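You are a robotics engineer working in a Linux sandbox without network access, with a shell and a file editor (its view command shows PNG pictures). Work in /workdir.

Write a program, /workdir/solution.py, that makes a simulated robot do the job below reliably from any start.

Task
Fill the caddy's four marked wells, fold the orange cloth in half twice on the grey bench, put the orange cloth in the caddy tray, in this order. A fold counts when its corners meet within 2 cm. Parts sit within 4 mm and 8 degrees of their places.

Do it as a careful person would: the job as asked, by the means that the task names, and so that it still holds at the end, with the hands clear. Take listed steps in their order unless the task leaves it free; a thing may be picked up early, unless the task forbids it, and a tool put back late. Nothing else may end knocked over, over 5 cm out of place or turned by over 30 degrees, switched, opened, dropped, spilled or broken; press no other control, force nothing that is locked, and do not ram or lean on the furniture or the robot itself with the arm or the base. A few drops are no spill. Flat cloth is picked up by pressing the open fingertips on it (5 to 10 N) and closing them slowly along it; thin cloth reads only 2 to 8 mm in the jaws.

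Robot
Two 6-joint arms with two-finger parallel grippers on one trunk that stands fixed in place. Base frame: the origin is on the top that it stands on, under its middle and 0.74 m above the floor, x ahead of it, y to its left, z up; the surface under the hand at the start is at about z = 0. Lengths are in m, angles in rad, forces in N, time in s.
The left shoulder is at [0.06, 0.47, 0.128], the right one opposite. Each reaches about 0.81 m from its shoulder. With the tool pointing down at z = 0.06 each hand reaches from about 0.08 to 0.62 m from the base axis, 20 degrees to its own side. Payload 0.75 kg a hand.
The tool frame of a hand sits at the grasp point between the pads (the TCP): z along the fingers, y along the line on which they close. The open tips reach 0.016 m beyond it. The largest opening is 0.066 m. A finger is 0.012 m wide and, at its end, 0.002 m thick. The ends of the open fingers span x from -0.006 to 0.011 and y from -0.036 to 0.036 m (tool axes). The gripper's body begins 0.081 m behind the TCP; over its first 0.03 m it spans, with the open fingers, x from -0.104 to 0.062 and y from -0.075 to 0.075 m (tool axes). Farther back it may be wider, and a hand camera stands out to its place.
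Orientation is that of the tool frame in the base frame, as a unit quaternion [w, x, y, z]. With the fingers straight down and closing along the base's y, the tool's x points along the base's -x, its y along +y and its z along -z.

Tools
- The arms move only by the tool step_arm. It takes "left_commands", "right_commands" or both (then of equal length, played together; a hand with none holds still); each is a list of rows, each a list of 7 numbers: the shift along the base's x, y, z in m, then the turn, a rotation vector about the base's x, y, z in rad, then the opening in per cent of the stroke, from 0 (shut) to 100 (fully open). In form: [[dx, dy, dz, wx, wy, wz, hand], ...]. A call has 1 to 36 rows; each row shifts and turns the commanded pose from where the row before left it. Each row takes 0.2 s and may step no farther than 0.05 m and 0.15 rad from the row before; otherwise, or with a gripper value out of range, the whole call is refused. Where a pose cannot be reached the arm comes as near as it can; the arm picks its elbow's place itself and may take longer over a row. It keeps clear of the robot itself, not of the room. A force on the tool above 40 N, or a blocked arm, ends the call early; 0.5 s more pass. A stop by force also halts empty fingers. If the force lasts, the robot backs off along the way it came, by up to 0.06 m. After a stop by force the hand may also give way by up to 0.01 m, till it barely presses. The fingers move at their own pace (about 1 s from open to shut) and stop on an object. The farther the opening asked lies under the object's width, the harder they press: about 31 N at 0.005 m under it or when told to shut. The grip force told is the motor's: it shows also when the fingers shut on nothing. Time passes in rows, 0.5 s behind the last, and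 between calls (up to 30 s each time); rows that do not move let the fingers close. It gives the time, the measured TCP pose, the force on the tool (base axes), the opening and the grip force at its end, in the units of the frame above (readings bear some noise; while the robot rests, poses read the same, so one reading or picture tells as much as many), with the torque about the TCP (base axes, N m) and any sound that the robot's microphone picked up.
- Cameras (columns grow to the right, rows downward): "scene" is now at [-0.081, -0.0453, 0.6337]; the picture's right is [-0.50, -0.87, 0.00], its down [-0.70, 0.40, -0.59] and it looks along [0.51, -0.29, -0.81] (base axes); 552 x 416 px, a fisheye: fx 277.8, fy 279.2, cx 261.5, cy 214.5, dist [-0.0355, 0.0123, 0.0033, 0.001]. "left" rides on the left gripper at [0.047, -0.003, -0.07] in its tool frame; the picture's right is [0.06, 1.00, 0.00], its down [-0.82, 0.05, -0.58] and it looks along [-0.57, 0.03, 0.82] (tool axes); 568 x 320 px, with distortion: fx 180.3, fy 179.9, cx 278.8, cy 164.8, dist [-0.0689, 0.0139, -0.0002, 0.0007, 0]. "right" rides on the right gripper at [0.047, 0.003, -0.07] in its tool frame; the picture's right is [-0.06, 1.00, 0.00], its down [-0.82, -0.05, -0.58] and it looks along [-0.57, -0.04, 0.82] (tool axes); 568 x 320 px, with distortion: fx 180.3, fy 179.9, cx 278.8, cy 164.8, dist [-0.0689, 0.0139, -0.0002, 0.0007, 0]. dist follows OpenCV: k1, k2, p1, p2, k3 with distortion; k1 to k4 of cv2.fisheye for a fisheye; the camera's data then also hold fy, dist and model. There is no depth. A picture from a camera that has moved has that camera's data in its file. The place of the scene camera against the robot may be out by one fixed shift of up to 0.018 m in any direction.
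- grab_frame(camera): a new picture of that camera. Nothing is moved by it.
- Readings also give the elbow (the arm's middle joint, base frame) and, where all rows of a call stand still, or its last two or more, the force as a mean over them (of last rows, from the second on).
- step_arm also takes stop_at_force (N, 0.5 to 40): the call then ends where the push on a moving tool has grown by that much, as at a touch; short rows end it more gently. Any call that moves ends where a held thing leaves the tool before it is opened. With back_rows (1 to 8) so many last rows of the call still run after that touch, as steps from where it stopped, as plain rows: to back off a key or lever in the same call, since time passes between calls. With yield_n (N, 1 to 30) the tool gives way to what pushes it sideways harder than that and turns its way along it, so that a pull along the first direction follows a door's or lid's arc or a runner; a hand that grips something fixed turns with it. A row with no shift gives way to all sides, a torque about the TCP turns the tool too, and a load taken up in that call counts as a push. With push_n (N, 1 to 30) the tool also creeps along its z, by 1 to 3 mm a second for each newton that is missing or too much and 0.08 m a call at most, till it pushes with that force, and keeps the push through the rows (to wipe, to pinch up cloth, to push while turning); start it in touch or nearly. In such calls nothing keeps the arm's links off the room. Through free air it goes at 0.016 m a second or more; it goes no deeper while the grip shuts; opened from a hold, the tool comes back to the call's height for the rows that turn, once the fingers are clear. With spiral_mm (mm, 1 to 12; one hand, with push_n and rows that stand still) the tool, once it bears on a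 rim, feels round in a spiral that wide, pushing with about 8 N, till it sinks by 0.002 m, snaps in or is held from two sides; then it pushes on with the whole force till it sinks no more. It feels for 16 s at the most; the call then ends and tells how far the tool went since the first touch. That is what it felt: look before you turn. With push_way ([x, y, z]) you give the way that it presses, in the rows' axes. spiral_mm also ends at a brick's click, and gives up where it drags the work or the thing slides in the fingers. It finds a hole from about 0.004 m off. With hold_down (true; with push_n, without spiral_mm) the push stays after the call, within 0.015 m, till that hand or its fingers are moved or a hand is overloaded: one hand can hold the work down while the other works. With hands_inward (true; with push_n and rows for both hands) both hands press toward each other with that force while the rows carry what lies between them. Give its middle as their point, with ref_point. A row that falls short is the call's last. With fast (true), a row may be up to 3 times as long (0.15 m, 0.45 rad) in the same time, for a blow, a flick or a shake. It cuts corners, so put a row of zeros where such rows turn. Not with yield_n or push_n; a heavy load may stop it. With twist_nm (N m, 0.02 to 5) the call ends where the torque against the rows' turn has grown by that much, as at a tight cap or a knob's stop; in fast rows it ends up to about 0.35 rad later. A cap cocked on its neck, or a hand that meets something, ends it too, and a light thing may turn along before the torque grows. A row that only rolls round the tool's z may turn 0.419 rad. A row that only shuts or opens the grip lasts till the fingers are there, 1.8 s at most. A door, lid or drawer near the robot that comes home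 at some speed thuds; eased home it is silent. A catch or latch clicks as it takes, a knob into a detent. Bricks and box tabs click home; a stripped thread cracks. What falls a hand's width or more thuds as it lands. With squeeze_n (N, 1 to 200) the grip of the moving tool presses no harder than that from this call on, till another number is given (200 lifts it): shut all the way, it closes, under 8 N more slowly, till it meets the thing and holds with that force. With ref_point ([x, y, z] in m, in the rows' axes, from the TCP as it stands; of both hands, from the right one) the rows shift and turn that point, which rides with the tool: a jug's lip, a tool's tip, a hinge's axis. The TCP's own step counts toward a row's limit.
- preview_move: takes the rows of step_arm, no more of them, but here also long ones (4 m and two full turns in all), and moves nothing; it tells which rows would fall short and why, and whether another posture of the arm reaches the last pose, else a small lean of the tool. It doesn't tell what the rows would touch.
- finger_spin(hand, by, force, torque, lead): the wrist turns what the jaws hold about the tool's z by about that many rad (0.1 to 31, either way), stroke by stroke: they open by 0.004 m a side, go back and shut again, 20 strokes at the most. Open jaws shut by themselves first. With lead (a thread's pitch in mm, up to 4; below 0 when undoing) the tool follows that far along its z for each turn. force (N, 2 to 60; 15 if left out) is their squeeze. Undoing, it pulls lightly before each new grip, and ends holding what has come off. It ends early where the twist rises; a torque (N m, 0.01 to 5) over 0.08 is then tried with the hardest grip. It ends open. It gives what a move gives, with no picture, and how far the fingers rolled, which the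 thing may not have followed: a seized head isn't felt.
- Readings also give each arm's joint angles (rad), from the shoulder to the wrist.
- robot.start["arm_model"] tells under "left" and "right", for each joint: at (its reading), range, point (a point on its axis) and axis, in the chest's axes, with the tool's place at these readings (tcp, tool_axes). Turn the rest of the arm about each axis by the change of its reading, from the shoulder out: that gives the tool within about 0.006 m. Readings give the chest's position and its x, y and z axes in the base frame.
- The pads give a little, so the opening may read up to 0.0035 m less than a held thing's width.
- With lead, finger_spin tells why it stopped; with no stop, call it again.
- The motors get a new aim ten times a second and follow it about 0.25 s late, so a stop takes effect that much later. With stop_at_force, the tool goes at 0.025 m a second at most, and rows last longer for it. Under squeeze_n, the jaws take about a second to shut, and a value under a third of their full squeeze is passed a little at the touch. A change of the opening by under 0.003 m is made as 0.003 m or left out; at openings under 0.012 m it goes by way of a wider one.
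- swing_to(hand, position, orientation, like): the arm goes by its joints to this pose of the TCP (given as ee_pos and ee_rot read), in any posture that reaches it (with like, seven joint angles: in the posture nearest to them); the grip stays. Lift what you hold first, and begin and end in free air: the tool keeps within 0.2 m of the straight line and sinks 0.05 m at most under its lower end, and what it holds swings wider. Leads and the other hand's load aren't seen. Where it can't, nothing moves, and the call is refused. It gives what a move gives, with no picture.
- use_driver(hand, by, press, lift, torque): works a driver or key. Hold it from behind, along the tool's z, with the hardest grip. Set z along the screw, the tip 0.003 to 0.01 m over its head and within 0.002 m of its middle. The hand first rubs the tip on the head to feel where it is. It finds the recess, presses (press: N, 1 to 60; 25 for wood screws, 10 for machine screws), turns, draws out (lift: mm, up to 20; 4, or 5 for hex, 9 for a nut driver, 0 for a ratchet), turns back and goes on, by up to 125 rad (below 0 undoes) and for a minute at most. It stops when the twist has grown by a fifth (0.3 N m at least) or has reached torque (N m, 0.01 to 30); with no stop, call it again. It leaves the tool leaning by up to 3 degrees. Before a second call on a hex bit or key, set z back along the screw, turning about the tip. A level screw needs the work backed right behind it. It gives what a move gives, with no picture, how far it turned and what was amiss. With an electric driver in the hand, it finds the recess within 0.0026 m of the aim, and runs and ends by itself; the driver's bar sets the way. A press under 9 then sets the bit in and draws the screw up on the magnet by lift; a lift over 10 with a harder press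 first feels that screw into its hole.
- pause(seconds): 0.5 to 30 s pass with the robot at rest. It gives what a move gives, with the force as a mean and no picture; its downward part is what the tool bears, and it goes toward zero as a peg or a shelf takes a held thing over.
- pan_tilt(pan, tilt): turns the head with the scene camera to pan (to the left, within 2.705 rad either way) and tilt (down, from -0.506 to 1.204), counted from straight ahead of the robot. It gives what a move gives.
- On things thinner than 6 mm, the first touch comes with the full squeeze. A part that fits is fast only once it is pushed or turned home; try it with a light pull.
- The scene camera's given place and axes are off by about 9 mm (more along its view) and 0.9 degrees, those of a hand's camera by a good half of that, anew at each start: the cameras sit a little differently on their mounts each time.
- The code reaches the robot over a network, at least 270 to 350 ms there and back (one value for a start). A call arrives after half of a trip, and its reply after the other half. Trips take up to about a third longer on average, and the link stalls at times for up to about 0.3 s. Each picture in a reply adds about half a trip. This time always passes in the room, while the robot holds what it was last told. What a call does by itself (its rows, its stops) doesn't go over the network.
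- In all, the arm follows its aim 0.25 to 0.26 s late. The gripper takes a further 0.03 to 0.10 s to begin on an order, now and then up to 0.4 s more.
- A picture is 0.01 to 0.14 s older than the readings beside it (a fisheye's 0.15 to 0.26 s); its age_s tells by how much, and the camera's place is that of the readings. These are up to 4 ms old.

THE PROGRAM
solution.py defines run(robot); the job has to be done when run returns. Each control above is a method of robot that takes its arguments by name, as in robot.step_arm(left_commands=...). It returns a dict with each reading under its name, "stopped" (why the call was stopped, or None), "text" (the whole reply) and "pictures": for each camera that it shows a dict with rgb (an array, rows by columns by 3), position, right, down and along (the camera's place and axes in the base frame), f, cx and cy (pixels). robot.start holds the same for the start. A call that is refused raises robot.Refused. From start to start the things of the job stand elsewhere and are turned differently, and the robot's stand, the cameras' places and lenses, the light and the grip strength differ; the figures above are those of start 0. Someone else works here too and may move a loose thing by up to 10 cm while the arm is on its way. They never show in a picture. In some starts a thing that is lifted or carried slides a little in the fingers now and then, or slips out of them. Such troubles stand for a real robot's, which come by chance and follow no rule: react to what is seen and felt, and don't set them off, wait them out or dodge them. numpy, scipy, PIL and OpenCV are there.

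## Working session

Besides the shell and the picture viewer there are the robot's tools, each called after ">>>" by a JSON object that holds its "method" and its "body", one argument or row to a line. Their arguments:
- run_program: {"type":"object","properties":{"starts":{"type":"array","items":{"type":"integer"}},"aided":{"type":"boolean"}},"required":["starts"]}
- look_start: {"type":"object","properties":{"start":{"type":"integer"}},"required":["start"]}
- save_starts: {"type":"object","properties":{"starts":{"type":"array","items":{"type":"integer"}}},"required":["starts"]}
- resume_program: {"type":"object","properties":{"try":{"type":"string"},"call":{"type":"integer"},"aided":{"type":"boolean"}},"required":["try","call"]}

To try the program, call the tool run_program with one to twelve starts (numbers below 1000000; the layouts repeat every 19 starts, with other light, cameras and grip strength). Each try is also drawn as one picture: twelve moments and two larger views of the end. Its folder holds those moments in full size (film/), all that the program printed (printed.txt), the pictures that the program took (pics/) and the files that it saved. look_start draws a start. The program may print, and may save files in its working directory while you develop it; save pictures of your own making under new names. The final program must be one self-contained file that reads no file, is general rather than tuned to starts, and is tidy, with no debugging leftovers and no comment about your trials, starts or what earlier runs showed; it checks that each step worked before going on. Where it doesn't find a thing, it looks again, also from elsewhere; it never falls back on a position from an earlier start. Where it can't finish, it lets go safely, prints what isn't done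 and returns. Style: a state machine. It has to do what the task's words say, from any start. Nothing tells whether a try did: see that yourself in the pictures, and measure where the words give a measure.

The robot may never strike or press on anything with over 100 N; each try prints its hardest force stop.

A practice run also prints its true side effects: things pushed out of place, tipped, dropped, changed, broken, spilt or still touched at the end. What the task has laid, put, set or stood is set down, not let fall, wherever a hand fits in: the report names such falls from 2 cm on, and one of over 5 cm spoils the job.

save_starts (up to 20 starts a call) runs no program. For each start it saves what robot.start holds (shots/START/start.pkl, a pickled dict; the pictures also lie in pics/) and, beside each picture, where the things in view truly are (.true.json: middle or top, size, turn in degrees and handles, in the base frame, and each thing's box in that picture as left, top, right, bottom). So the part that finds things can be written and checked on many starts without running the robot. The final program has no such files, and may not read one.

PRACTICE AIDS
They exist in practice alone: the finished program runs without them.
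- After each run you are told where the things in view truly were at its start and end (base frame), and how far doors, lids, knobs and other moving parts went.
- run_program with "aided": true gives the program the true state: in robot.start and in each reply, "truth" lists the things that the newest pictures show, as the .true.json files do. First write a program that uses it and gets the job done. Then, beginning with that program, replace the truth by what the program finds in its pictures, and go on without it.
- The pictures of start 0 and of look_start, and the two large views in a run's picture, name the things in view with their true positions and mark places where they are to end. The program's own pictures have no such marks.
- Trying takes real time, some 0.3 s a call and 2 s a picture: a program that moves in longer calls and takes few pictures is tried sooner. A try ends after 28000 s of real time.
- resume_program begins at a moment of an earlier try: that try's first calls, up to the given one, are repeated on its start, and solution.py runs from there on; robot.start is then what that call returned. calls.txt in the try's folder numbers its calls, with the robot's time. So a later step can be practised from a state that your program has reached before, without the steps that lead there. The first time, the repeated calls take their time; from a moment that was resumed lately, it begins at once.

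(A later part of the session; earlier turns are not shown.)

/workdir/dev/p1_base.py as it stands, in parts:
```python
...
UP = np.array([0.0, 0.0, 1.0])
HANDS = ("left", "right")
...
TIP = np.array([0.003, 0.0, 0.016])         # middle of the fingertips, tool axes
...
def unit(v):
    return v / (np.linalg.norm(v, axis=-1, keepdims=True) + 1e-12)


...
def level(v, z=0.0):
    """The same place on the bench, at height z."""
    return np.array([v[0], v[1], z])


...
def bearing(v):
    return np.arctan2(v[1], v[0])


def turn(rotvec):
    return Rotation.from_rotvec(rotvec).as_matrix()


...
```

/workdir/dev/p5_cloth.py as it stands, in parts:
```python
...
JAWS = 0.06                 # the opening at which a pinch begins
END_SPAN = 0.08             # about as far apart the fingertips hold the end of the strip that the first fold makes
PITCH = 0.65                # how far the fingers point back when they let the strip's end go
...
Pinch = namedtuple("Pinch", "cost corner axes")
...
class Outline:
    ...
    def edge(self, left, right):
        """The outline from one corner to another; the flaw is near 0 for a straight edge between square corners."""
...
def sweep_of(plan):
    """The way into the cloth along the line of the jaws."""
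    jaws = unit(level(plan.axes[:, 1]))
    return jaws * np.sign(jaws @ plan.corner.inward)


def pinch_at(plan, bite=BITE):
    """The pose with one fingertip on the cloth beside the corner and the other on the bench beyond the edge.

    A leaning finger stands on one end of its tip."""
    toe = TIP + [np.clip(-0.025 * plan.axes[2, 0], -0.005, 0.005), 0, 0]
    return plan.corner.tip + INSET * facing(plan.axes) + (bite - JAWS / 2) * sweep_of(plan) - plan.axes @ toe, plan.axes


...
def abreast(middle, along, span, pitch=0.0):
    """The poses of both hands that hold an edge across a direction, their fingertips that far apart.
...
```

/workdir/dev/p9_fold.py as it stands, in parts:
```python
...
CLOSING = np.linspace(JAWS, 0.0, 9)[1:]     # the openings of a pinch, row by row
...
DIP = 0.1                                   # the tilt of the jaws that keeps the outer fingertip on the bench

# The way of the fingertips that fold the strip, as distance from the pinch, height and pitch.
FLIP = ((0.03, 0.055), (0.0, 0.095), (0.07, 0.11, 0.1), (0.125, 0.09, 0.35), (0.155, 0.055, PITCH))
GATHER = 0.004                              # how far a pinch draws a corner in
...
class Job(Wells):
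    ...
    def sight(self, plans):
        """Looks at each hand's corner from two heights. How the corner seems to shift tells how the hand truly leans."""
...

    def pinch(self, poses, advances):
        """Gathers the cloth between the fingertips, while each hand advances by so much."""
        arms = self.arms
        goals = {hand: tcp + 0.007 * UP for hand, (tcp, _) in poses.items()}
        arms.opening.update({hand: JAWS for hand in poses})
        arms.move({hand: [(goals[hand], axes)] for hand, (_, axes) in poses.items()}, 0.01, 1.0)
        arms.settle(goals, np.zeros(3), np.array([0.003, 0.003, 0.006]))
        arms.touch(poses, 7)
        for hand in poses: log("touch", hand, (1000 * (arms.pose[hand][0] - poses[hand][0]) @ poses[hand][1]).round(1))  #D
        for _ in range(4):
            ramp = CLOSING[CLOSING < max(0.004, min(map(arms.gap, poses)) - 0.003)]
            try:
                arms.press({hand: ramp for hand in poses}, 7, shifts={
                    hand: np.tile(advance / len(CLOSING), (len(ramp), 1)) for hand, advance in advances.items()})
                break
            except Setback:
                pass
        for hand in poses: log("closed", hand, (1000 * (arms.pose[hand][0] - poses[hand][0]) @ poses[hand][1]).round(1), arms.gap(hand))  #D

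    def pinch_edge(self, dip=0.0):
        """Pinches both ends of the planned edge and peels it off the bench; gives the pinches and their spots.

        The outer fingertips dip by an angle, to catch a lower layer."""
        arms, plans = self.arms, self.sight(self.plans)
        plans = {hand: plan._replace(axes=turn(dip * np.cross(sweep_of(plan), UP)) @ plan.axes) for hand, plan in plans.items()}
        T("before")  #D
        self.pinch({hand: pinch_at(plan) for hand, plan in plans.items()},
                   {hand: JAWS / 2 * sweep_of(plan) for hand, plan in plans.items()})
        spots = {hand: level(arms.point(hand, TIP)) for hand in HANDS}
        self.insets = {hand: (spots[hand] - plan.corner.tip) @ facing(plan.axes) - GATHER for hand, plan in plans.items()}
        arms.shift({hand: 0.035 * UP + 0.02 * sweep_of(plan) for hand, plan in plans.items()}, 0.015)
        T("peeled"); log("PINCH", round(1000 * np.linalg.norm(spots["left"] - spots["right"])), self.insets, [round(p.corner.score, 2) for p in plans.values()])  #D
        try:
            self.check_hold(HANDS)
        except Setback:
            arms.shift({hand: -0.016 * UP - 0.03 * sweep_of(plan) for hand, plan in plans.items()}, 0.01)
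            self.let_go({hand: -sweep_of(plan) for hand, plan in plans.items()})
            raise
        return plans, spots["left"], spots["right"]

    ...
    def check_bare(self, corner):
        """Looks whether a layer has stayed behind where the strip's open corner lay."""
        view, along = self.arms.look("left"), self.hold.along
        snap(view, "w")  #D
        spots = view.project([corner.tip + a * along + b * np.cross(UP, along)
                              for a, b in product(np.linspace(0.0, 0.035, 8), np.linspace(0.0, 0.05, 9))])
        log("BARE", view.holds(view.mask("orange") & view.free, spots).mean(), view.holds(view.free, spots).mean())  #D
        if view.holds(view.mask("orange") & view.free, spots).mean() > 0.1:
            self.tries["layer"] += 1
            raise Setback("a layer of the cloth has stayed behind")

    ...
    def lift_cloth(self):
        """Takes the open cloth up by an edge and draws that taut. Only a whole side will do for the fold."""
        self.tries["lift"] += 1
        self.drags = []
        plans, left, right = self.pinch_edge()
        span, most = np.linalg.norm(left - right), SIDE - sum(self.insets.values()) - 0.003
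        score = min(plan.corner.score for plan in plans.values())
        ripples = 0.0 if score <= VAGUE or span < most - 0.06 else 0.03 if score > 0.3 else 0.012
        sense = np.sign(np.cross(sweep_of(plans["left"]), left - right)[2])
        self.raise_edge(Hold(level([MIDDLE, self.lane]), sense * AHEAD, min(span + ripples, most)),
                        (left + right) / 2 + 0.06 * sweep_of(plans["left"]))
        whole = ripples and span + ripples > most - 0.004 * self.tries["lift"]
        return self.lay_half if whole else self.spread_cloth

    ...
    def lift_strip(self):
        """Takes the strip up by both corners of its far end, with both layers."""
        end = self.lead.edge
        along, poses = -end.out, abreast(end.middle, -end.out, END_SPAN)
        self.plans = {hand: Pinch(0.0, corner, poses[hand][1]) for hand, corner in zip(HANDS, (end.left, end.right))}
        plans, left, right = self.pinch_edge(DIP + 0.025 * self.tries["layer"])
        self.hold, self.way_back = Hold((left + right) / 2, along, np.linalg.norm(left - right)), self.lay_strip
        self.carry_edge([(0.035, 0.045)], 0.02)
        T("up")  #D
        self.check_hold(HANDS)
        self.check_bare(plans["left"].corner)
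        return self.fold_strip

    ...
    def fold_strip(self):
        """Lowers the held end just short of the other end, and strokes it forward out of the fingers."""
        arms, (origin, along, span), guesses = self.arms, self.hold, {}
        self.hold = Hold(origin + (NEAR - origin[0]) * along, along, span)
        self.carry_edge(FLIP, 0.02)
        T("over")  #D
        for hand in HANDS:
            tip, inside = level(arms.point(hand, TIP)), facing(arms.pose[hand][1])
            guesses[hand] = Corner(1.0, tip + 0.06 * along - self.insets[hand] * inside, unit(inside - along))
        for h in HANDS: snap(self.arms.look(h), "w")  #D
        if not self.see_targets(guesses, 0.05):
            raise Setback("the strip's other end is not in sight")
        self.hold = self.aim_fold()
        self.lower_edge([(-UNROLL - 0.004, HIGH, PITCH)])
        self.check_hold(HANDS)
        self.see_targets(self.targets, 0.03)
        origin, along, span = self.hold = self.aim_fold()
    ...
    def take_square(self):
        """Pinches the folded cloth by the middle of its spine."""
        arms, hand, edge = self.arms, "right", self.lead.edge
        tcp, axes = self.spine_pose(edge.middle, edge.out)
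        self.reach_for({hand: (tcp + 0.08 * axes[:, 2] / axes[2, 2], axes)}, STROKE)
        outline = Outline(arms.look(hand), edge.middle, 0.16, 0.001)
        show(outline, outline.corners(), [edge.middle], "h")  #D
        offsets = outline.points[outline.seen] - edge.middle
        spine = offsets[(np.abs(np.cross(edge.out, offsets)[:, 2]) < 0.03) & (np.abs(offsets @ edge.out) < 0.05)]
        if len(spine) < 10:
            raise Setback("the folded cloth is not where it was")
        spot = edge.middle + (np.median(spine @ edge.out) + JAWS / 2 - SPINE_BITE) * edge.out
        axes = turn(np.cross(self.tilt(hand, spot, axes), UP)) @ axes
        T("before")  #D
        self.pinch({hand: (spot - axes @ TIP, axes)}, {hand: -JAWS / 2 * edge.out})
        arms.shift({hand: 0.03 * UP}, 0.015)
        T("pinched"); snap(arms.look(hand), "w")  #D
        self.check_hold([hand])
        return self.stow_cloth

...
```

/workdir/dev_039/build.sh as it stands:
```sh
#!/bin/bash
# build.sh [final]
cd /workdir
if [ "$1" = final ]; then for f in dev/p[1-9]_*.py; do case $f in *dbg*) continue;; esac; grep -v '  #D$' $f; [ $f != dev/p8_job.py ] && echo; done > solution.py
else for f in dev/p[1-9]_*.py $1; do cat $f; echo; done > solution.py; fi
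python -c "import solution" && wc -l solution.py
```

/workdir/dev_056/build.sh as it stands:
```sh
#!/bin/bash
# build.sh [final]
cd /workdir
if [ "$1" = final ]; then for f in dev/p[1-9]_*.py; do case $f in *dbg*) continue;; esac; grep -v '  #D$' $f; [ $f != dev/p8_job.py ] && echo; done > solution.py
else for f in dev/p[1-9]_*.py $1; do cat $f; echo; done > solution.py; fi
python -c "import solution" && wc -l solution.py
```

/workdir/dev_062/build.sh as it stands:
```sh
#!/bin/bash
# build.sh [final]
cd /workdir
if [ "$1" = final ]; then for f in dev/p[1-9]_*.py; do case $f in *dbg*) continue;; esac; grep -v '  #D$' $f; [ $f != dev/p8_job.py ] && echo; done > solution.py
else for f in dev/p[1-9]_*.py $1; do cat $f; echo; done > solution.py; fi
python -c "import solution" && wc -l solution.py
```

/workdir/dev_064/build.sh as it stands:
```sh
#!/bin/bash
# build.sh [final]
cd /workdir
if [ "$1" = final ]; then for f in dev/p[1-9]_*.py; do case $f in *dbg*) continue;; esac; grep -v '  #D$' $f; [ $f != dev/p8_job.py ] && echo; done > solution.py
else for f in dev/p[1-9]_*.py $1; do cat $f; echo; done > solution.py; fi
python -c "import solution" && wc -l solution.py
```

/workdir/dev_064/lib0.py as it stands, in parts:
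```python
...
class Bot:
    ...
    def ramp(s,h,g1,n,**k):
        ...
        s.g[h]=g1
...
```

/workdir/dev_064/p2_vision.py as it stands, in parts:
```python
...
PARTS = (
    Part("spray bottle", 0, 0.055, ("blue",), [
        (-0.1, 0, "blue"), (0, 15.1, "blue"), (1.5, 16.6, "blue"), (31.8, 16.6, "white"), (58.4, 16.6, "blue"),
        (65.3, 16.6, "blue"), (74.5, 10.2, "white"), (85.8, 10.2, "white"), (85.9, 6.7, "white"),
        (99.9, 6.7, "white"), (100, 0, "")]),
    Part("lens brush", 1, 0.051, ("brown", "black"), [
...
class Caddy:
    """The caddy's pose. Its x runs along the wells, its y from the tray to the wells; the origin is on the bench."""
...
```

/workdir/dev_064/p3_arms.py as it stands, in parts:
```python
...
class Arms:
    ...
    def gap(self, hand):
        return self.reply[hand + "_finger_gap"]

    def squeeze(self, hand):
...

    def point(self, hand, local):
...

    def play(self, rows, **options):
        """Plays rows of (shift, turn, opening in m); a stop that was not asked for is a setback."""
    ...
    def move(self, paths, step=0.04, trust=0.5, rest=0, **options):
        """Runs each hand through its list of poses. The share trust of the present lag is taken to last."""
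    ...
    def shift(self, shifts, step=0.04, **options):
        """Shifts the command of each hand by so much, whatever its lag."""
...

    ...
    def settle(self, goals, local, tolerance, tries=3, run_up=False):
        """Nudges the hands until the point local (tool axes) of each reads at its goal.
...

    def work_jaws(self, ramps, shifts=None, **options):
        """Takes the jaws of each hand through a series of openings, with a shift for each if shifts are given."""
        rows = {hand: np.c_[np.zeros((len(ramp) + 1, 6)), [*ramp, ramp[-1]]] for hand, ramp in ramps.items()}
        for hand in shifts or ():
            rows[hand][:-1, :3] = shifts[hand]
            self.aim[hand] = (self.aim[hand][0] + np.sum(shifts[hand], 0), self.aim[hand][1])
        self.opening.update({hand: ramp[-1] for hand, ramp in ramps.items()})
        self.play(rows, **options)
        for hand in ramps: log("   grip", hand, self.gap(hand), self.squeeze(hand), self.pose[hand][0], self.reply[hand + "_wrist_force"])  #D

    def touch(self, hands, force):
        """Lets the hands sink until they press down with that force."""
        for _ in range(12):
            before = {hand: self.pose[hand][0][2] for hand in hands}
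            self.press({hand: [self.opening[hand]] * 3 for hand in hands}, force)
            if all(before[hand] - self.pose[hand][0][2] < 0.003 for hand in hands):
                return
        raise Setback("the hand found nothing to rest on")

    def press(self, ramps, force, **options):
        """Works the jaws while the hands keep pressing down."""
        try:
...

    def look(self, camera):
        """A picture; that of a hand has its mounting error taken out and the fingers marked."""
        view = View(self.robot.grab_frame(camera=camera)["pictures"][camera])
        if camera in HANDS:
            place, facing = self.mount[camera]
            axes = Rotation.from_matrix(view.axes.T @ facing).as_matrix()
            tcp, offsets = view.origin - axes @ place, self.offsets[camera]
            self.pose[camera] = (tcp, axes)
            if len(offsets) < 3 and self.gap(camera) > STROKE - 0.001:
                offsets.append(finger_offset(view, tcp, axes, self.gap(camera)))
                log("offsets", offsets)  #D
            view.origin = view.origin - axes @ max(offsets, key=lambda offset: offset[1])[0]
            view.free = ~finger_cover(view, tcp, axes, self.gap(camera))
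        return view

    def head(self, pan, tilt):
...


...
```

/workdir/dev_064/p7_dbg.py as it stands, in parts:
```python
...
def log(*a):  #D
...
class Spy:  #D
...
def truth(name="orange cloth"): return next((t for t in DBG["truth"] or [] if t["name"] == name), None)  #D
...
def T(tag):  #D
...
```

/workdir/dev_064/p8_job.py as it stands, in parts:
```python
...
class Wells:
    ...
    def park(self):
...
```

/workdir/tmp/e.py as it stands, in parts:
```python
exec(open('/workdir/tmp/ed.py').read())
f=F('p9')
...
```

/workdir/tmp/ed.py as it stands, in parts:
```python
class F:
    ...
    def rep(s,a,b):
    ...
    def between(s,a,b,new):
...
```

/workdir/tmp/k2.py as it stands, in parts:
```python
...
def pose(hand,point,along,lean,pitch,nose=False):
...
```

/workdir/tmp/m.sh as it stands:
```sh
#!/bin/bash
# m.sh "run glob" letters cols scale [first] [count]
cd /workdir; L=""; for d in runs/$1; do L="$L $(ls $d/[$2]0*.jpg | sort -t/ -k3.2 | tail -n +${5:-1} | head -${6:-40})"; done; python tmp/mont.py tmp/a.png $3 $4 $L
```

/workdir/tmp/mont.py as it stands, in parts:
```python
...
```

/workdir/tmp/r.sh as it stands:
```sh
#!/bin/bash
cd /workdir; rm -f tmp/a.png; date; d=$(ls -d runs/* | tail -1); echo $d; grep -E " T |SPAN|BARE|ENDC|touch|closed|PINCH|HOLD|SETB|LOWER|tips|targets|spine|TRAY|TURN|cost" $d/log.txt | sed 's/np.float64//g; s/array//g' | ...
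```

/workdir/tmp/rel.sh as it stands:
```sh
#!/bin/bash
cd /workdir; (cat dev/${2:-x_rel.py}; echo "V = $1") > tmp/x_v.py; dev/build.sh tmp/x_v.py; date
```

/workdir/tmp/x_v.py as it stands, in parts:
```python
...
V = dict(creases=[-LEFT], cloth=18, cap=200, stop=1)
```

View /workdir/tmp/a.png

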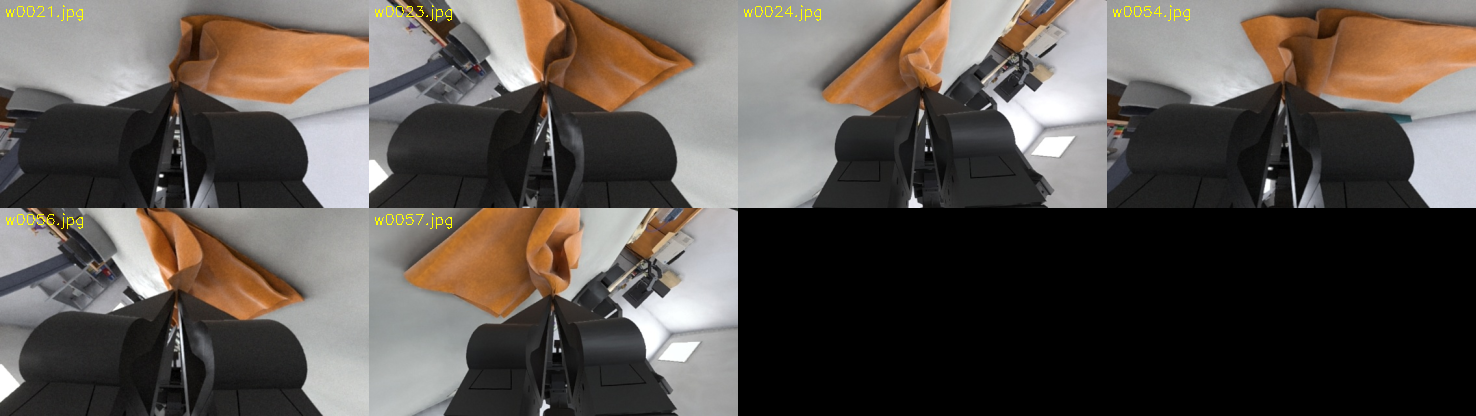

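```bash
cd /workdir; cat > dev/x_lev.py <<'EOF'
class X(Job):
    def begin(self):
        self.park(); self.arms.head(0.0, 1.0); self.arms.look("scene")
        c, t = np.array(truth("teal caddy")["centre"]), np.array(truth("caddy tray")["top"])
        self.caddy = Caddy(level(c), turn((bearing(c - t) - np.pi / 2) * UP)); self.seated = set(PARTS)
        self.creases = V.get("creases", []); self.tries["cloth"] = V.get("cloth", 7); self.tries["setback"] = V.get("setbacks", 15)
        return self.survey_cloth
    def rock(self, sweeps, angles):
        arms = self.arms
        for angle in angles:
            rows = {}
            for hand, sweep in sweeps.items():
                spin = angle * np.cross(sweep, UP); axes = arms.aim[hand][1]
                rows[hand] = [np.r_[axes @ TIP - turn(spin) @ axes @ TIP, spin, JAWS]] + [np.r_[np.zeros(6), JAWS]] * 2
                arms.aim[hand] = (arms.aim[hand][0], turn(spin) @ axes)
            arms.play(rows, push_n=7, push_way=[0, 0, -1])
            out = []
            for hand, sweep in sweeps.items():
                j = arms.pose[hand][1][:, 1]; j = j * np.sign(j @ sweep); k = arms.aim[hand][1][:, 1]; k = k * np.sign(k @ sweep)
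                out.append(f"{hand} cmd {k[2]:.3f} dip {j[2]:.3f} tip {(1000 * arms.point(hand, TIP)).round(1)} tq {np.array(arms.reply[hand + '_ft_torque']) @ np.cross(sweep, UP):.2f}")
            log("  tips", *out)
    def lift_strip(self):
        arms, end = self.arms, self.lead.edge
        along, poses = -end.out, abreast(end.middle, -end.out, END_SPAN)
        plans = self.sight({hand: Pinch(0.0, corner, poses[hand][1]) for hand, corner in zip(HANDS, (end.left, end.right))})
        for back in (0.0, 0.05):
            poses = {hand: (pinch_at(plan)[0] - back * along, plan.axes) for hand, plan in plans.items()}
            goals = {hand: tcp + 0.007 * UP for hand, (tcp, _) in poses.items()}
            arms.opening.update({hand: JAWS for hand in poses})
            arms.move({hand: [(goals[hand], axes)] for hand, (_, axes) in poses.items()}, 0.01, 1.0)
            arms.settle(goals, np.zeros(3), np.array([0.003, 0.003, 0.006]))
            arms.touch(poses, 7)
            log("  tips back", back, [(h, round(plans[h].axes[2, 1] * np.sign(plans[h].axes[:, 1] @ along), 3)) for h in HANDS])
            self.rock({h: along for h in HANDS}, [0] + [0.06] * 3 + [-0.06] * 6 + [0.06] * 6 + [-0.18])
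            arms.aim.update({h: arms.pose[h] for h in HANDS}); arms.shift({h: 0.03 * UP for h in HANDS})
        return None
def run(robot):
    x = X(Spy(robot)); x.run(x.begin)
EOF
tmp/rel.sh "dict(creases=[-LEFT], cloth=18, cap=200, stop=1)" x_lev.py
```

```text
2144 solution.py
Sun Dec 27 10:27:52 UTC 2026
```

>>> {"method": "resume_program", "body": {
  "try": "031_start7",
  "call": 251,
  "aided": true
}}

```text
start 7: the program ran to its end; ended at 533 s after 38 calls; force stops 0; side effects: none; picture: runs/069_start7/film.png
truly, at the start (base frame, m): teal caddy middle [0.529, -0.148, 0.014], turned 85.0 degrees; small spray bottle middle [0.457, 0.096, 0.05], turned 63.0 degrees; lens brush middle [0.273, -0.11, 0.048], turned 42.0 degrees; swab tube middle [0.235, -0.026, 0.04], turned -132.0 degrees; air duster can middle [0.123, -0.139, 0.05], turned 26.0 degrees; orange cloth middle [0.307, 0.12, 0.019], its own corners [[0.244, 0.206, 0.03], [0.286, 0.12, 0.001], [0.255, 0.084, 0.006], [0.375, 0.183, 0.001]], 26% lying open; grey bench top [0.341, -0.025, 0.0], turned -90.0 degrees; caddy tray top [0.557, -0.151, 0.004], turned 85.0 degrees; white panel meter middle [0.326, -0.36, 0.021], turned -90.0 degrees; black panel meter middle [0.246, -0.36, 0.021], turned -90.0 degrees; grey panel meter middle [0.406, -0.36, 0.021], turned -90.0 degrees; yellow patch lead middle [0.326, 0.434, 0.003]; purple patch lead middle [0.238, 0.434, 0.003]; black pointer knob middle [0.298, -0.438, 0.01], turned -90.0 degrees; red mushroom head middle [0.364, -0.438, 0.013], turned -90.0 degrees; blue pointer knob middle [0.237, -0.438, 0.01], turned -90.0 degrees
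truly, at the end (base frame, m): teal caddy middle [0.528, -0.149, 0.014], turned 84.0 degrees; small spray bottle middle [0.423, -0.214, 0.054], turned 43.0 degrees; lens brush middle [0.428, -0.163, 0.052], turned 48.0 degrees; swab tube middle [0.433, -0.117, 0.044], turned -123.0 degrees; air duster can middle [0.437, -0.067, 0.054], turned 7.0 degrees; orange cloth middle [0.39, 0.147, 0.003], its own corners [[0.252, 0.207, 0.002], [0.254, 0.208, 0.001], [0.527, 0.214, 0.006], [0.521, 0.213, 0.011]], 50% lying open; grey bench top [0.341, -0.025, 0.0], turned -90.0 degrees; caddy tray top [0.556, -0.151, 0.004], turned 84.0 degrees; blue pointer knob middle [0.237, -0.438, 0.01], turned -90.0 degrees; black pointer knob middle [0.298, -0.438, 0.01], turned -90.0 degrees; purple network plug middle [0.217, 0.569, 0.007], turned 0.0 degrees; purple patch lead middle [0.238, 0.434, 0.003]; black panel meter middle [0.246, -0.36, 0.021], turned -90.0 degrees; purple network plug middle [0.259, 0.569, 0.007], turned 0.0 degrees; white panel meter middle [0.326, -0.36, 0.021], turned -90.0 degrees; yellow network plug middle [0.305, 0.569, 0.007], turned 0.0 degrees
Not done: the cloth is not folded twice; the cloth is not in the tray
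```

```bash
cd /workdir; grep -E "tips|corner " runs/069_start7/log.txt | sed 's/np.float64//g' | cut -c1-170
```

```text
#12 corner left 0.91 0.92 [0.2499 0.2075 0.    ] off [-8.  8.  0.] vis 2.5 used 2.4 true (1, array([ 1, -2,  1]))
#13 corner right 0.77 0.84 [0.251  0.0819 0.    ] off [-11.   9.   0.] vis -0.0 used -0.0 true (1, array([  0, 123,   1]))
#17   tips back 0.0 [('left', (0.042)), ('right', (0.0))]
#18   tips left cmd 0.042 dip 0.049 tip [254.5 184.9   3.5] tq -0.28 right cmd 0.000 dip 0.019 tip [259.  110.2   3.4] tq 0.12
#19   tips left cmd 0.102 dip 0.104 tip [254.1 185.4   5.3] tq -0.64 right cmd 0.060 dip 0.058 tip [259.8 110.4   3.7] tq -0.65
#20   tips left cmd 0.161 dip 0.160 tip [254.2 184.4   7.3] tq -0.50 right cmd 0.120 dip 0.116 tip [259.5 110.5   5.6] tq -0.64
#21   tips left cmd 0.220 dip 0.219 tip [253.7 184.    9. ] tq -0.42 right cmd 0.179 dip 0.185 tip [258.9 110.9   7.8] tq -0.51
#22   tips left cmd 0.161 dip 0.164 tip [255.  184.    7.2] tq -0.41 right cmd 0.120 dip 0.125 tip [258.9 109.7   5.9] tq -0.00
#23   tips left cmd 0.102 dip 0.113 tip [254.5 184.6   5.6] tq -0.01 right cmd 0.060 dip 0.061 tip [259.  109.7   3.9] tq -0.02
#24   tips left cmd 0.042 dip 0.050 tip [254.3 185.5   3.3] tq -0.16 right cmd 0.000 dip 0.020 tip [259.3 110.    3.3] tq 0.45
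#25   tips left cmd -0.018 dip 0.012 tip [254.8 185.3   3.8] tq 0.45 right cmd -0.060 dip -0.034 tip [259.8 110.9   4.8] tq 0.49
#26   tips left cmd -0.078 dip -0.045 tip [255.5 184.5   5.3] tq 0.55 right cmd -0.119 dip -0.094 tip [260.3 111.2   6.7] tq 0.32
#27   tips left cmd -0.138 dip -0.105 tip [256.2 184.    7. ] tq 0.53 right cmd -0.179 dip -0.154 tip [260.6 110.8   8.4] tq 0.38
#28   tips left cmd -0.078 dip -0.055 tip [257.2 182.5   5.9] tq 0.07 right cmd -0.119 dip -0.099 tip [260.9 112.    6.9] tq 0.08
#29   tips left cmd -0.018 dip 0.003 tip [256.6 182.5   4.4] tq 0.06 right cmd -0.060 dip -0.038 tip [260.8 112.6   4.8] tq 0.08
#30   tips left cmd 0.042 dip 0.052 tip [256.7 183.2   3.4] tq -0.67 right cmd 0.000 dip 0.021 tip [260.3 112.5   3.2] tq 0.17
#31   tips left cmd 0.102 dip 0.100 tip [256.  183.5   5.3] tq -0.51 right cmd 0.060 dip 0.060 tip [260.8 112.    3.9] tq -0.61
#32   tips left cmd 0.161 dip 0.159 tip [255.1 184.2   7.1] tq -0.59 right cmd 0.120 dip 0.122 tip [259.9 111.9   5.9] tq -0.58
#33   tips left cmd 0.220 dip 0.217 tip [254.4 183.7   8.9] tq -0.33 right cmd 0.179 dip 0.181 tip [260.  111.8   7.7] tq -0.64
```

```bash
cd /workdir; tail -12 runs/069_start7/log.txt | cut -c1-220; cat > tmp/p1.py <<'EOF'
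import sys,re,glob,numpy as np
# first-fold pinches: sink while closing, gap, fold error
for pre in sys.argv[1:]:
  for d in sorted(glob.glob(f'/workdir/runs/{pre}_start*')):
    L=[re.sub(r'np\.float64|array','',l) for l in open(d+'/log.txt')]
    for i,l in enumerate(L):
        if ' T FOLD1p' in l:
            j=max(k for k in range(i) if 'STATE lift_cloth' in L[k]); seg=L[j:i+1]; out=[]
            for h in ('left','right'):
                v=lambda tag:[np.array(re.findall(r'-?\d+\.?\d*',s.split(h)[1]),float) for s in seg if f' {tag} {h}' in s]
                t,c,hold=v('touch')[0],v('closed')[0],[s for s in seg if f'HOLD {h}' in s]
                out.append(f"{h[0]} sink {c[2]-t[2]:4.1f} adv {abs(c[1]-t[1]):4.1f} gap {1000*float(hold[1].split()[3]):.1f} {hold[1].split('(',1)[1].strip()}")
            print(d.split('/')[-1],' | '.join(out),l.split('meet')[1].strip())
EOF
python tmp/p1.py 064
```

```text
#33 == STATE free_cloth 525.1 None
#34    move left [0.2537 0.1918 0.0703] lag [-5.7  3.7  2.6] [  0.6 -10.2   0. ] F [-1.5, -1.2, -5.2] 0.0598 0.0
#34    move right [0.2589 0.1025 0.0699] lag [ -4.3  -6.2 -19.7] [-0.9 -9.8  0.3] F [0.7, 1.1, -7.6] 0.0601 0.1
#34 == STATE survey_cloth 526.8 None
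#35    move left [0.22 0.5  0.25] lag [-2.8 -4.4  6.7] [ 4.9 -0.2 -3.7] F [-3.3, -0.9, -6.1] 0.0598 0.0
#35    move right [ 0.25 -0.47  0.25] lag [-2.9  5.  13.1] [-4.9 -1.1  3.6] F [-3.6, -0.3, -6.0] 0.0601 0.0
#37 overview caddy 0.4762841869723145
#37 TRUTH 0.5 [0.252 0.207 0.002 0.254 0.208 0.001 0.527 0.214 0.006 0.521 0.213 0.011]
#37 lane 0.135 0.17935219256263707 [-0.0051  0.0044 -0.    ]
#37 AREA 0.49 1 [(2, 122), (1, 273), (1, 127), (2, 291)] [(0.5, 91), (3.2, -88)]
#37 T survey 0.5 0.018 [252 207   2] [254 208   1] [527 214   6] [521 213  11] meet [2, 7]
#37 T LAST 0.5 0.018 [252 207   2] [254 208   1] [527 214   6] [521 213  11] meet [2, 7]
064_start0 l sink -0.1 adv 27.4 gap 1.9 3, ([-2, 11, 11])) | r sink  0.8 adv 18.6 gap 2.2 0, ([  0, -24,   1])) [7, 9]
064_start1 l sink -0.6 adv 28.7 gap 2.4 3, ([-4, 18, 21])) | r sink  1.3 adv 26.7 gap 1.9 0, ([-10, -10,   8])) [7, 26]
064_start10 l sink -1.0 adv 26.9 gap 1.9 2, ([-2, -1, 13])) | r sink -0.6 adv 23.4 gap 1.9 3, ([  1, -12,  18])) [12, 14]
064_start13 l sink -0.1 adv 26.6 gap 2.5 3, ([-2, -1, 15])) | r sink -0.3 adv 25.0 gap 2.2 0, ([ -2, -11,  -2])) [7, 28]
064_start2 l sink  2.0 adv 23.0 gap 2.0 3, ([-14,   5, -14])) | r sink -0.5 adv 28.5 gap 2.0 0, ([ -1, -15,  -2])) [8, 25]
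064_start3 l sink  0.4 adv 23.8 gap 2.2 2, ([-4, 23, -4])) | r sink  1.7 adv 21.9 gap 2.1 1, ([ -1, -19,   5])) [10, 11]
064_start4 l sink  0.7 adv 24.2 gap 3.4 1, ([-1, 22, 13])) | r sink  0.1 adv 22.9 gap 2.2 2, ([ -4, -18,  -2])) [3, 9]
064_start6 l sink  0.1 adv 25.8 gap 2.2 3, ([-4,  7,  3])) | r sink  0.7 adv 20.1 gap 2.5 0, ([ -4, -11,   9])) [10, 13]
064_start8 l sink -0.1 adv 25.8 gap 2.3 0, ([ 0, 15, -3])) | r sink  0.5 adv 21.1 gap 1.9 3, ([ -4, -12,   8])) [12, 16]
064_start9 l sink -0.8 adv 26.4 gap 5.0 3, ([-7,  3, 19])) | r sink  0.3 adv 22.3 gap 2.0 0, ([-11, -20,  -9])) [10, 26]
```

```bash
cd /workdir; python - <<'EOF'
exec(open('/workdir/tmp/ed.py').read())
f=F('p3')
f.between("    def work_jaws(", "    def touch(", '''    def work_jaws(self, ramps, shifts=None, turns=None, **options):
        """Takes the jaws of each hand through a series of openings, with a shift and a turn of the fingertips for each."""
        rows = {hand: np.c_[np.zeros((len(ramp) + 1, 6)), [*ramp, ramp[-1]]] for hand, ramp in ramps.items()}
        for hand, series in rows.items():
            aim, axes = self.aim[hand]
            series[:-1, 3:6] = turns[hand] if turns else 0.0
            series[:-1, :3] = np.cross(axes @ TIP, series[:-1, 3:6]) + (shifts[hand] if shifts else 0.0)
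            self.aim[hand] = (aim + series[:, :3].sum(0), turn(series[:, 3:6].sum(0)) @ axes)
            self.opening[hand] = ramps[hand][-1]
        self.play(rows, **options)
        for hand in ramps: log("   grip", hand, self.gap(hand), self.squeeze(hand), self.pose[hand][0], self.reply[hand + "_wrist_force"])  #D

''')
f.rep('''    def look(self, camera):''','''    def level_jaws(self, hands, force):
        """Rocks each hand both ways on its open fingertips, and leaves it where it stands lowest: on both of them."""
        pivots = {hand: unit(np.cross(self.aim[hand][1][:, 1], UP)) for hand in hands}
        ramps, heights = {hand: [self.opening[hand]] * 3 for hand in hands}, []
        for angle in (-ROCK, 2 * ROCK):
            self.press(ramps, force, turns={hand: np.outer([0.5, 0.5, 0], angle * pivots[hand]) for hand in hands})
            heights.append({hand: self.point(hand, TIP)[2] for hand in hands})
        misses = {hand: np.clip((heights[0][hand] - heights[1][hand]) / self.opening[hand], -ROCK, ROCK) for hand in hands}
        self.press(ramps, force, turns={hand: np.outer([0.5, 0.5, 0], (misses[hand] - ROCK) * pivots[hand]) for hand in hands})
        for hand in hands: log("level", hand, [round(1000 * h[hand], 1) for h in heights], round(1000 * self.point(hand, TIP)[2], 1), "miss %.3f y_z %.3f" % (misses[hand], self.pose[hand][1][2, 1]))  #D

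    def look(self, camera):''')
f=F('p1')
f.rep("\nSLACK =", "\nROCK = 0.09                                 # how far a hand is rocked to find how level its jaws are\nSLACK =")
f=F('p9')
f.between("    def pinch(", "        spots = {hand: level(arms.point(hand, TIP)) for hand in HANDS}", '''    def pinch(self, poses, sweeps, layers):
        """Gathers an edge of so many layers. The inner fingertip pins it, and the outer one sweeps in along the bench."""
        arms = self.arms
        goals = {hand: tcp + 0.007 * UP for hand, (tcp, _) in poses.items()}
        arms.opening.update({hand: JAWS for hand in poses})
        arms.move({hand: [(goals[hand], axes)] for hand, (_, axes) in poses.items()}, 0.01, 1.0)
        arms.settle(goals, np.zeros(3), np.array([0.003, 0.003, 0.006]))
        arms.touch(poses, 7)
        arms.level_jaws(poses, 7)
        for hand in poses: log("touch", hand, (1000 * (arms.pose[hand][0] - poses[hand][0]) @ poses[hand][1]).round(1))  #D
        dips = np.diff(V.get("layer", LAYER) * layers / np.maximum(np.r_[JAWS, CLOSING - 0.008], 0.014))
        for _ in range(4):
            rest = CLOSING < max(0.004, min(map(arms.gap, poses)) - 0.003)
            try:
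                arms.press({hand: CLOSING[rest] for hand in poses}, 7,
                           shifts={hand: JAWS / 2 / len(CLOSING) * sweep for hand, sweep in sweeps.items()},
                           turns={hand: np.outer(dips[rest], np.cross(sweep, UP)) for hand, sweep in sweeps.items()})
                break
            except Setback:
                pass
        for hand in poses: log("closed", hand, (1000 * (arms.pose[hand][0] - poses[hand][0]) @ poses[hand][1]).round(1), arms.gap(hand))  #D

    def pinch_edge(self, layers):
        """Pinches both ends of the planned edge and peels it off the bench; gives the pinches and their spots."""
        arms, plans = self.arms, self.sight(self.plans)
        if V.get("bare"):  #D
            poses = {hand: (pinch_at(plan)[0] - 0.045 * sweep_of(plan), plan.axes) for hand, plan in plans.items()}  #D
            arms.opening.update({hand: JAWS for hand in poses}); arms.move({h: [(p + z * UP, a) for z in (0.025, 0.007)] for h, (p, a) in poses.items()}, 0.01, 1.0)  #D
            arms.touch(poses, 7); arms.level_jaws(poses, 7); arms.shift({h: 0.03 * UP for h in poses}); arms.shift({h: 0.045 * sweep_of(plans[h]) for h in poses})  #D
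        T("before")  #D
        self.pinch({hand: pinch_at(plan) for hand, plan in plans.items()},
                   {hand: sweep_of(plan) for hand, plan in plans.items()}, layers)
''')
f.rep("self.pinch_edge()","self.pinch_edge(1)")
f.rep('''self.pinch_edge(DIP + 0.025 * self.tries["layer"])''',"self.pinch_edge(2)")
f.rep("{hand: -JAWS / 2 * edge.out})","{hand: -edge.out}, 4)")
f.between("DIP = ", "\n# The way", "LAYER = 0.001                               # the cloth's thickness under a fingertip\n")
f.rep('''            self.tries["layer"] += 1\n''','')
# sight the far corners lower down
f.rep("(0.125, 0.09, 0.35), (0.155, 0.055, PITCH))","(0.125, 0.09, 0.3), (0.17, 0.055, 0.35), (0.175, 0.04, 0.35))")
f.rep("tip + 0.06 * along - self.insets","tip + 0.04 * along - self.insets")
EOF
grep -n "SLACK =" -B3 dev/p1_base.py; sed -i 's/|touch|/|touch|level|/' tmp/r.sh; tmp/rel.sh "dict(creases=[-LEFT], cloth=18, cap=150, stop=1, bare=1)" x_res.py
```

```text
14-SHOULDER = {"left": np.array([0.06, 0.47, 0.128]), "right": np.array([0.06, -0.47, 0.128])}
15-UPPER_ARM, FOREARM, WRIST_TO_TCP = 0.3059, 0.3, 0.2
16-ROCK = 0.09                                 # how far a hand is rocked to find how level its jaws are
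17:SLACK = np.array([0.015, 0.045, 0.03, 0.012, 0.018, 0.016])     # more than friction lets each joint trail by
2132 solution.py
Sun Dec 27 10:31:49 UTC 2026
```

>>> {"method": "resume_program", "body": {
  "try": "031_start7",
  "call": 251,
  "aided": true
}}

```text
start 7: the program ran to its end; ended at 561 s after 62 calls; force stops 0; side effects: none; picture: runs/070_start7/film.png
truly, at the start (base frame, m): teal caddy middle [0.529, -0.148, 0.014], turned 85.0 degrees; small spray bottle middle [0.457, 0.096, 0.05], turned 63.0 degrees; lens brush middle [0.273, -0.11, 0.048], turned 42.0 degrees; swab tube middle [0.235, -0.026, 0.04], turned -132.0 degrees; air duster can middle [0.123, -0.139, 0.05], turned 26.0 degrees; orange cloth middle [0.307, 0.12, 0.019], its own corners [[0.244, 0.206, 0.03], [0.286, 0.12, 0.001], [0.255, 0.084, 0.006], [0.375, 0.183, 0.001]], 26% lying open; grey bench top [0.341, -0.025, 0.0], turned -90.0 degrees; caddy tray top [0.557, -0.151, 0.004], turned 85.0 degrees; white panel meter middle [0.326, -0.36, 0.021], turned -90.0 degrees; black panel meter middle [0.246, -0.36, 0.021], turned -90.0 degrees; grey panel meter middle [0.406, -0.36, 0.021], turned -90.0 degrees; yellow patch lead middle [0.326, 0.434, 0.003]; purple patch lead middle [0.238, 0.434, 0.003]; black pointer knob middle [0.298, -0.438, 0.01], turned -90.0 degrees; red mushroom head middle [0.364, -0.438, 0.013], turned -90.0 degrees; blue pointer knob middle [0.237, -0.438, 0.01], turned -90.0 degrees
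truly, at the end (base frame, m): teal caddy middle [0.528, -0.149, 0.014], turned 84.0 degrees; small spray bottle middle [0.423, -0.214, 0.054], turned 43.0 degrees; swab tube middle [0.433, -0.117, 0.044], turned -123.0 degrees; air duster can middle [0.437, -0.067, 0.054], turned 7.0 degrees; orange cloth middle [0.308, 0.145, 0.005], its own corners [[0.385, 0.21, 0.009], [0.356, 0.209, 0.013], [0.371, 0.206, 0.001], [0.362, 0.213, 0.003]], 27% lying open; grey bench top [0.341, -0.025, 0.0], turned -90.0 degrees; yellow patch lead middle [0.326, 0.434, 0.003]; purple patch lead middle [0.238, 0.434, 0.003]; yellow network plug middle [0.347, 0.569, 0.007], turned 0.0 degrees; yellow network plug middle [0.305, 0.569, 0.007], turned 0.0 degrees; purple network plug middle [0.259, 0.569, 0.007], turned 0.0 degrees; purple network plug middle [0.217, 0.569, 0.007], turned 0.0 degrees
Not done: the cloth is not in the tray
```

```bash
cd /workdir; tmp/r.sh w; tmp/m.sh "$(basename $(ls -d runs/* | tail -1))" w 4 0.65 >/dev/null
```

```text
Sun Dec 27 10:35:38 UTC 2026
runs/070_start7
#7 ENDCOST 3.2409721216721077 [0.2602 0.1359 0.    ] [0.9993 0.0361 0.    ] [0.22  0.125 0.   ] 2.765651601292953
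#19 level left [(3.5), (6.0)] 2.3 miss -0.042 y_z 0.008
#19 level right [(4.7), (4.5)] 2.0 miss 0.003 y_z -0.006
#21 T before 0.49 0.018 [251 205   3] [251 205   1] [526 214   6] [520 213  11] meet [2, 7]
#28 level left [(5.1), (5.5)] 3.2 miss -0.005 y_z 0.043
#28 level right [(4.5), (5.7)] 2.8 miss -0.020 y_z -0.032
#28 touch left [-0.3  0.7  0.1]
#28 touch right [-2.9 -1.9  2.5]
#29 closed left [-3.5 24.3  2.6] 0.0027
#29 closed right [ -5.1 -19.7   3.6] 0.0065
#30 T peeled 0.43 0.043 [296 205  37] [298 203  25] [531 208   5] [526 207  11] meet [7, 12]
#30 PINCH 71 {'left': (0.022638581399533744), 'right': (0.024713684287241224)} [(0.93), (0.81)]
#30 HOLD left 0.0023 32.9 (1, ([ 1, 17, -2]))
#30 HOLD right 0.0038 33.0 (1, ([ 1, 96,  7]))
#31 T up 0.39 0.065 [314 206  59] [314 203  46] [533 207   5] [528 206  11] meet [7, 13]
#31 HOLD left 0.0023 32.7 (1, ([ 0, 17, -2]))
#31 HOLD right 0.0038 33.3 (1, ([-7, 95,  2]))
#32 BARE 0.0 0.2222222222222222
#33 T over 0.24 0.059 [327 204  53] [322 201  42] [371 208   5] [362 210  12] meet [11, 12, 50, 54, 61, 65]
#37 LOWER [((0.88), ([0.3681, 0.2111, 0.    ]), (2, ([ 3, -3,  5]))), ((0.64), ([0.3725, 0.0863, 0.    ]), (2, ([ -1, 122,   5])))]
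#41 T down 0.25 0.057 [342 205  52] [335 201  42] [371 208   5] [362 210  12] meet [11, 12, 41, 44, 52, 55]
#41   tips [([0.3352, 0.1846, 0.0387]), ([0.3376, 0.1132, 0.0387])] [0.0023, 0.0036]
#41 HOLD left 0.0023 33.0 (1, ([ 0, 16,  3]))
#41 HOLD right 0.0036 33.4 (1, ([-3, 88,  3]))
#43 LOWER [((0.89), ([0.3674, 0.2121, 0.    ]), (2, ([ 4, -4,  5]))), ((0.85), ([0.3701, 0.0852, 0.    ]), (2, ([  1, 123,   5])))]
#45 T down 0.25 0.041 [346 203  36] [338 200  26] [371 208   5] [362 211  11] meet [11, 13, 30, 30, 39, 40]
#45   tips [([0.3381, 0.1833, 0.0228]), ([0.339 , 0.1134, 0.0207])] [0.0023, 0.0036]
#50 T opened 0.25 0.051 [352 200  51] [341 203  35] [371 208   4] [362 212  11] meet [12, 19, 33, 42, 43, 51]
#50   tips [([0.3309, 0.1849, 0.021 ]), ([0.3299, 0.1113, 0.0127])]
#51 T wiped 0.26 0.026 [383 213  15] [356 211  15] [371 209   1] [363 214   5] meet [10, 12, 18, 20, 22, 27]
#51   tips [([0.3875, 0.1835, 0.0294]), ([0.3874, 0.1145, 0.0268])]
#60 T pat 0.27 0.02 [384 210   9] [356 209  13] [371 206   1] [362 213   3] meet [11, 12, 15, 19, 23, 28]
#60 T FOLD2 0.27 0.02 [384 210   9] [356 209  13] [371 206   1] [362 213   3] meet [11, 12, 15, 19, 23, 28]
#62 T LAST 0.27 0.02 [385 210   9] [356 209  13] [371 206   1] [362 213   3] meet [11, 12, 16, 19, 23, 29]
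```

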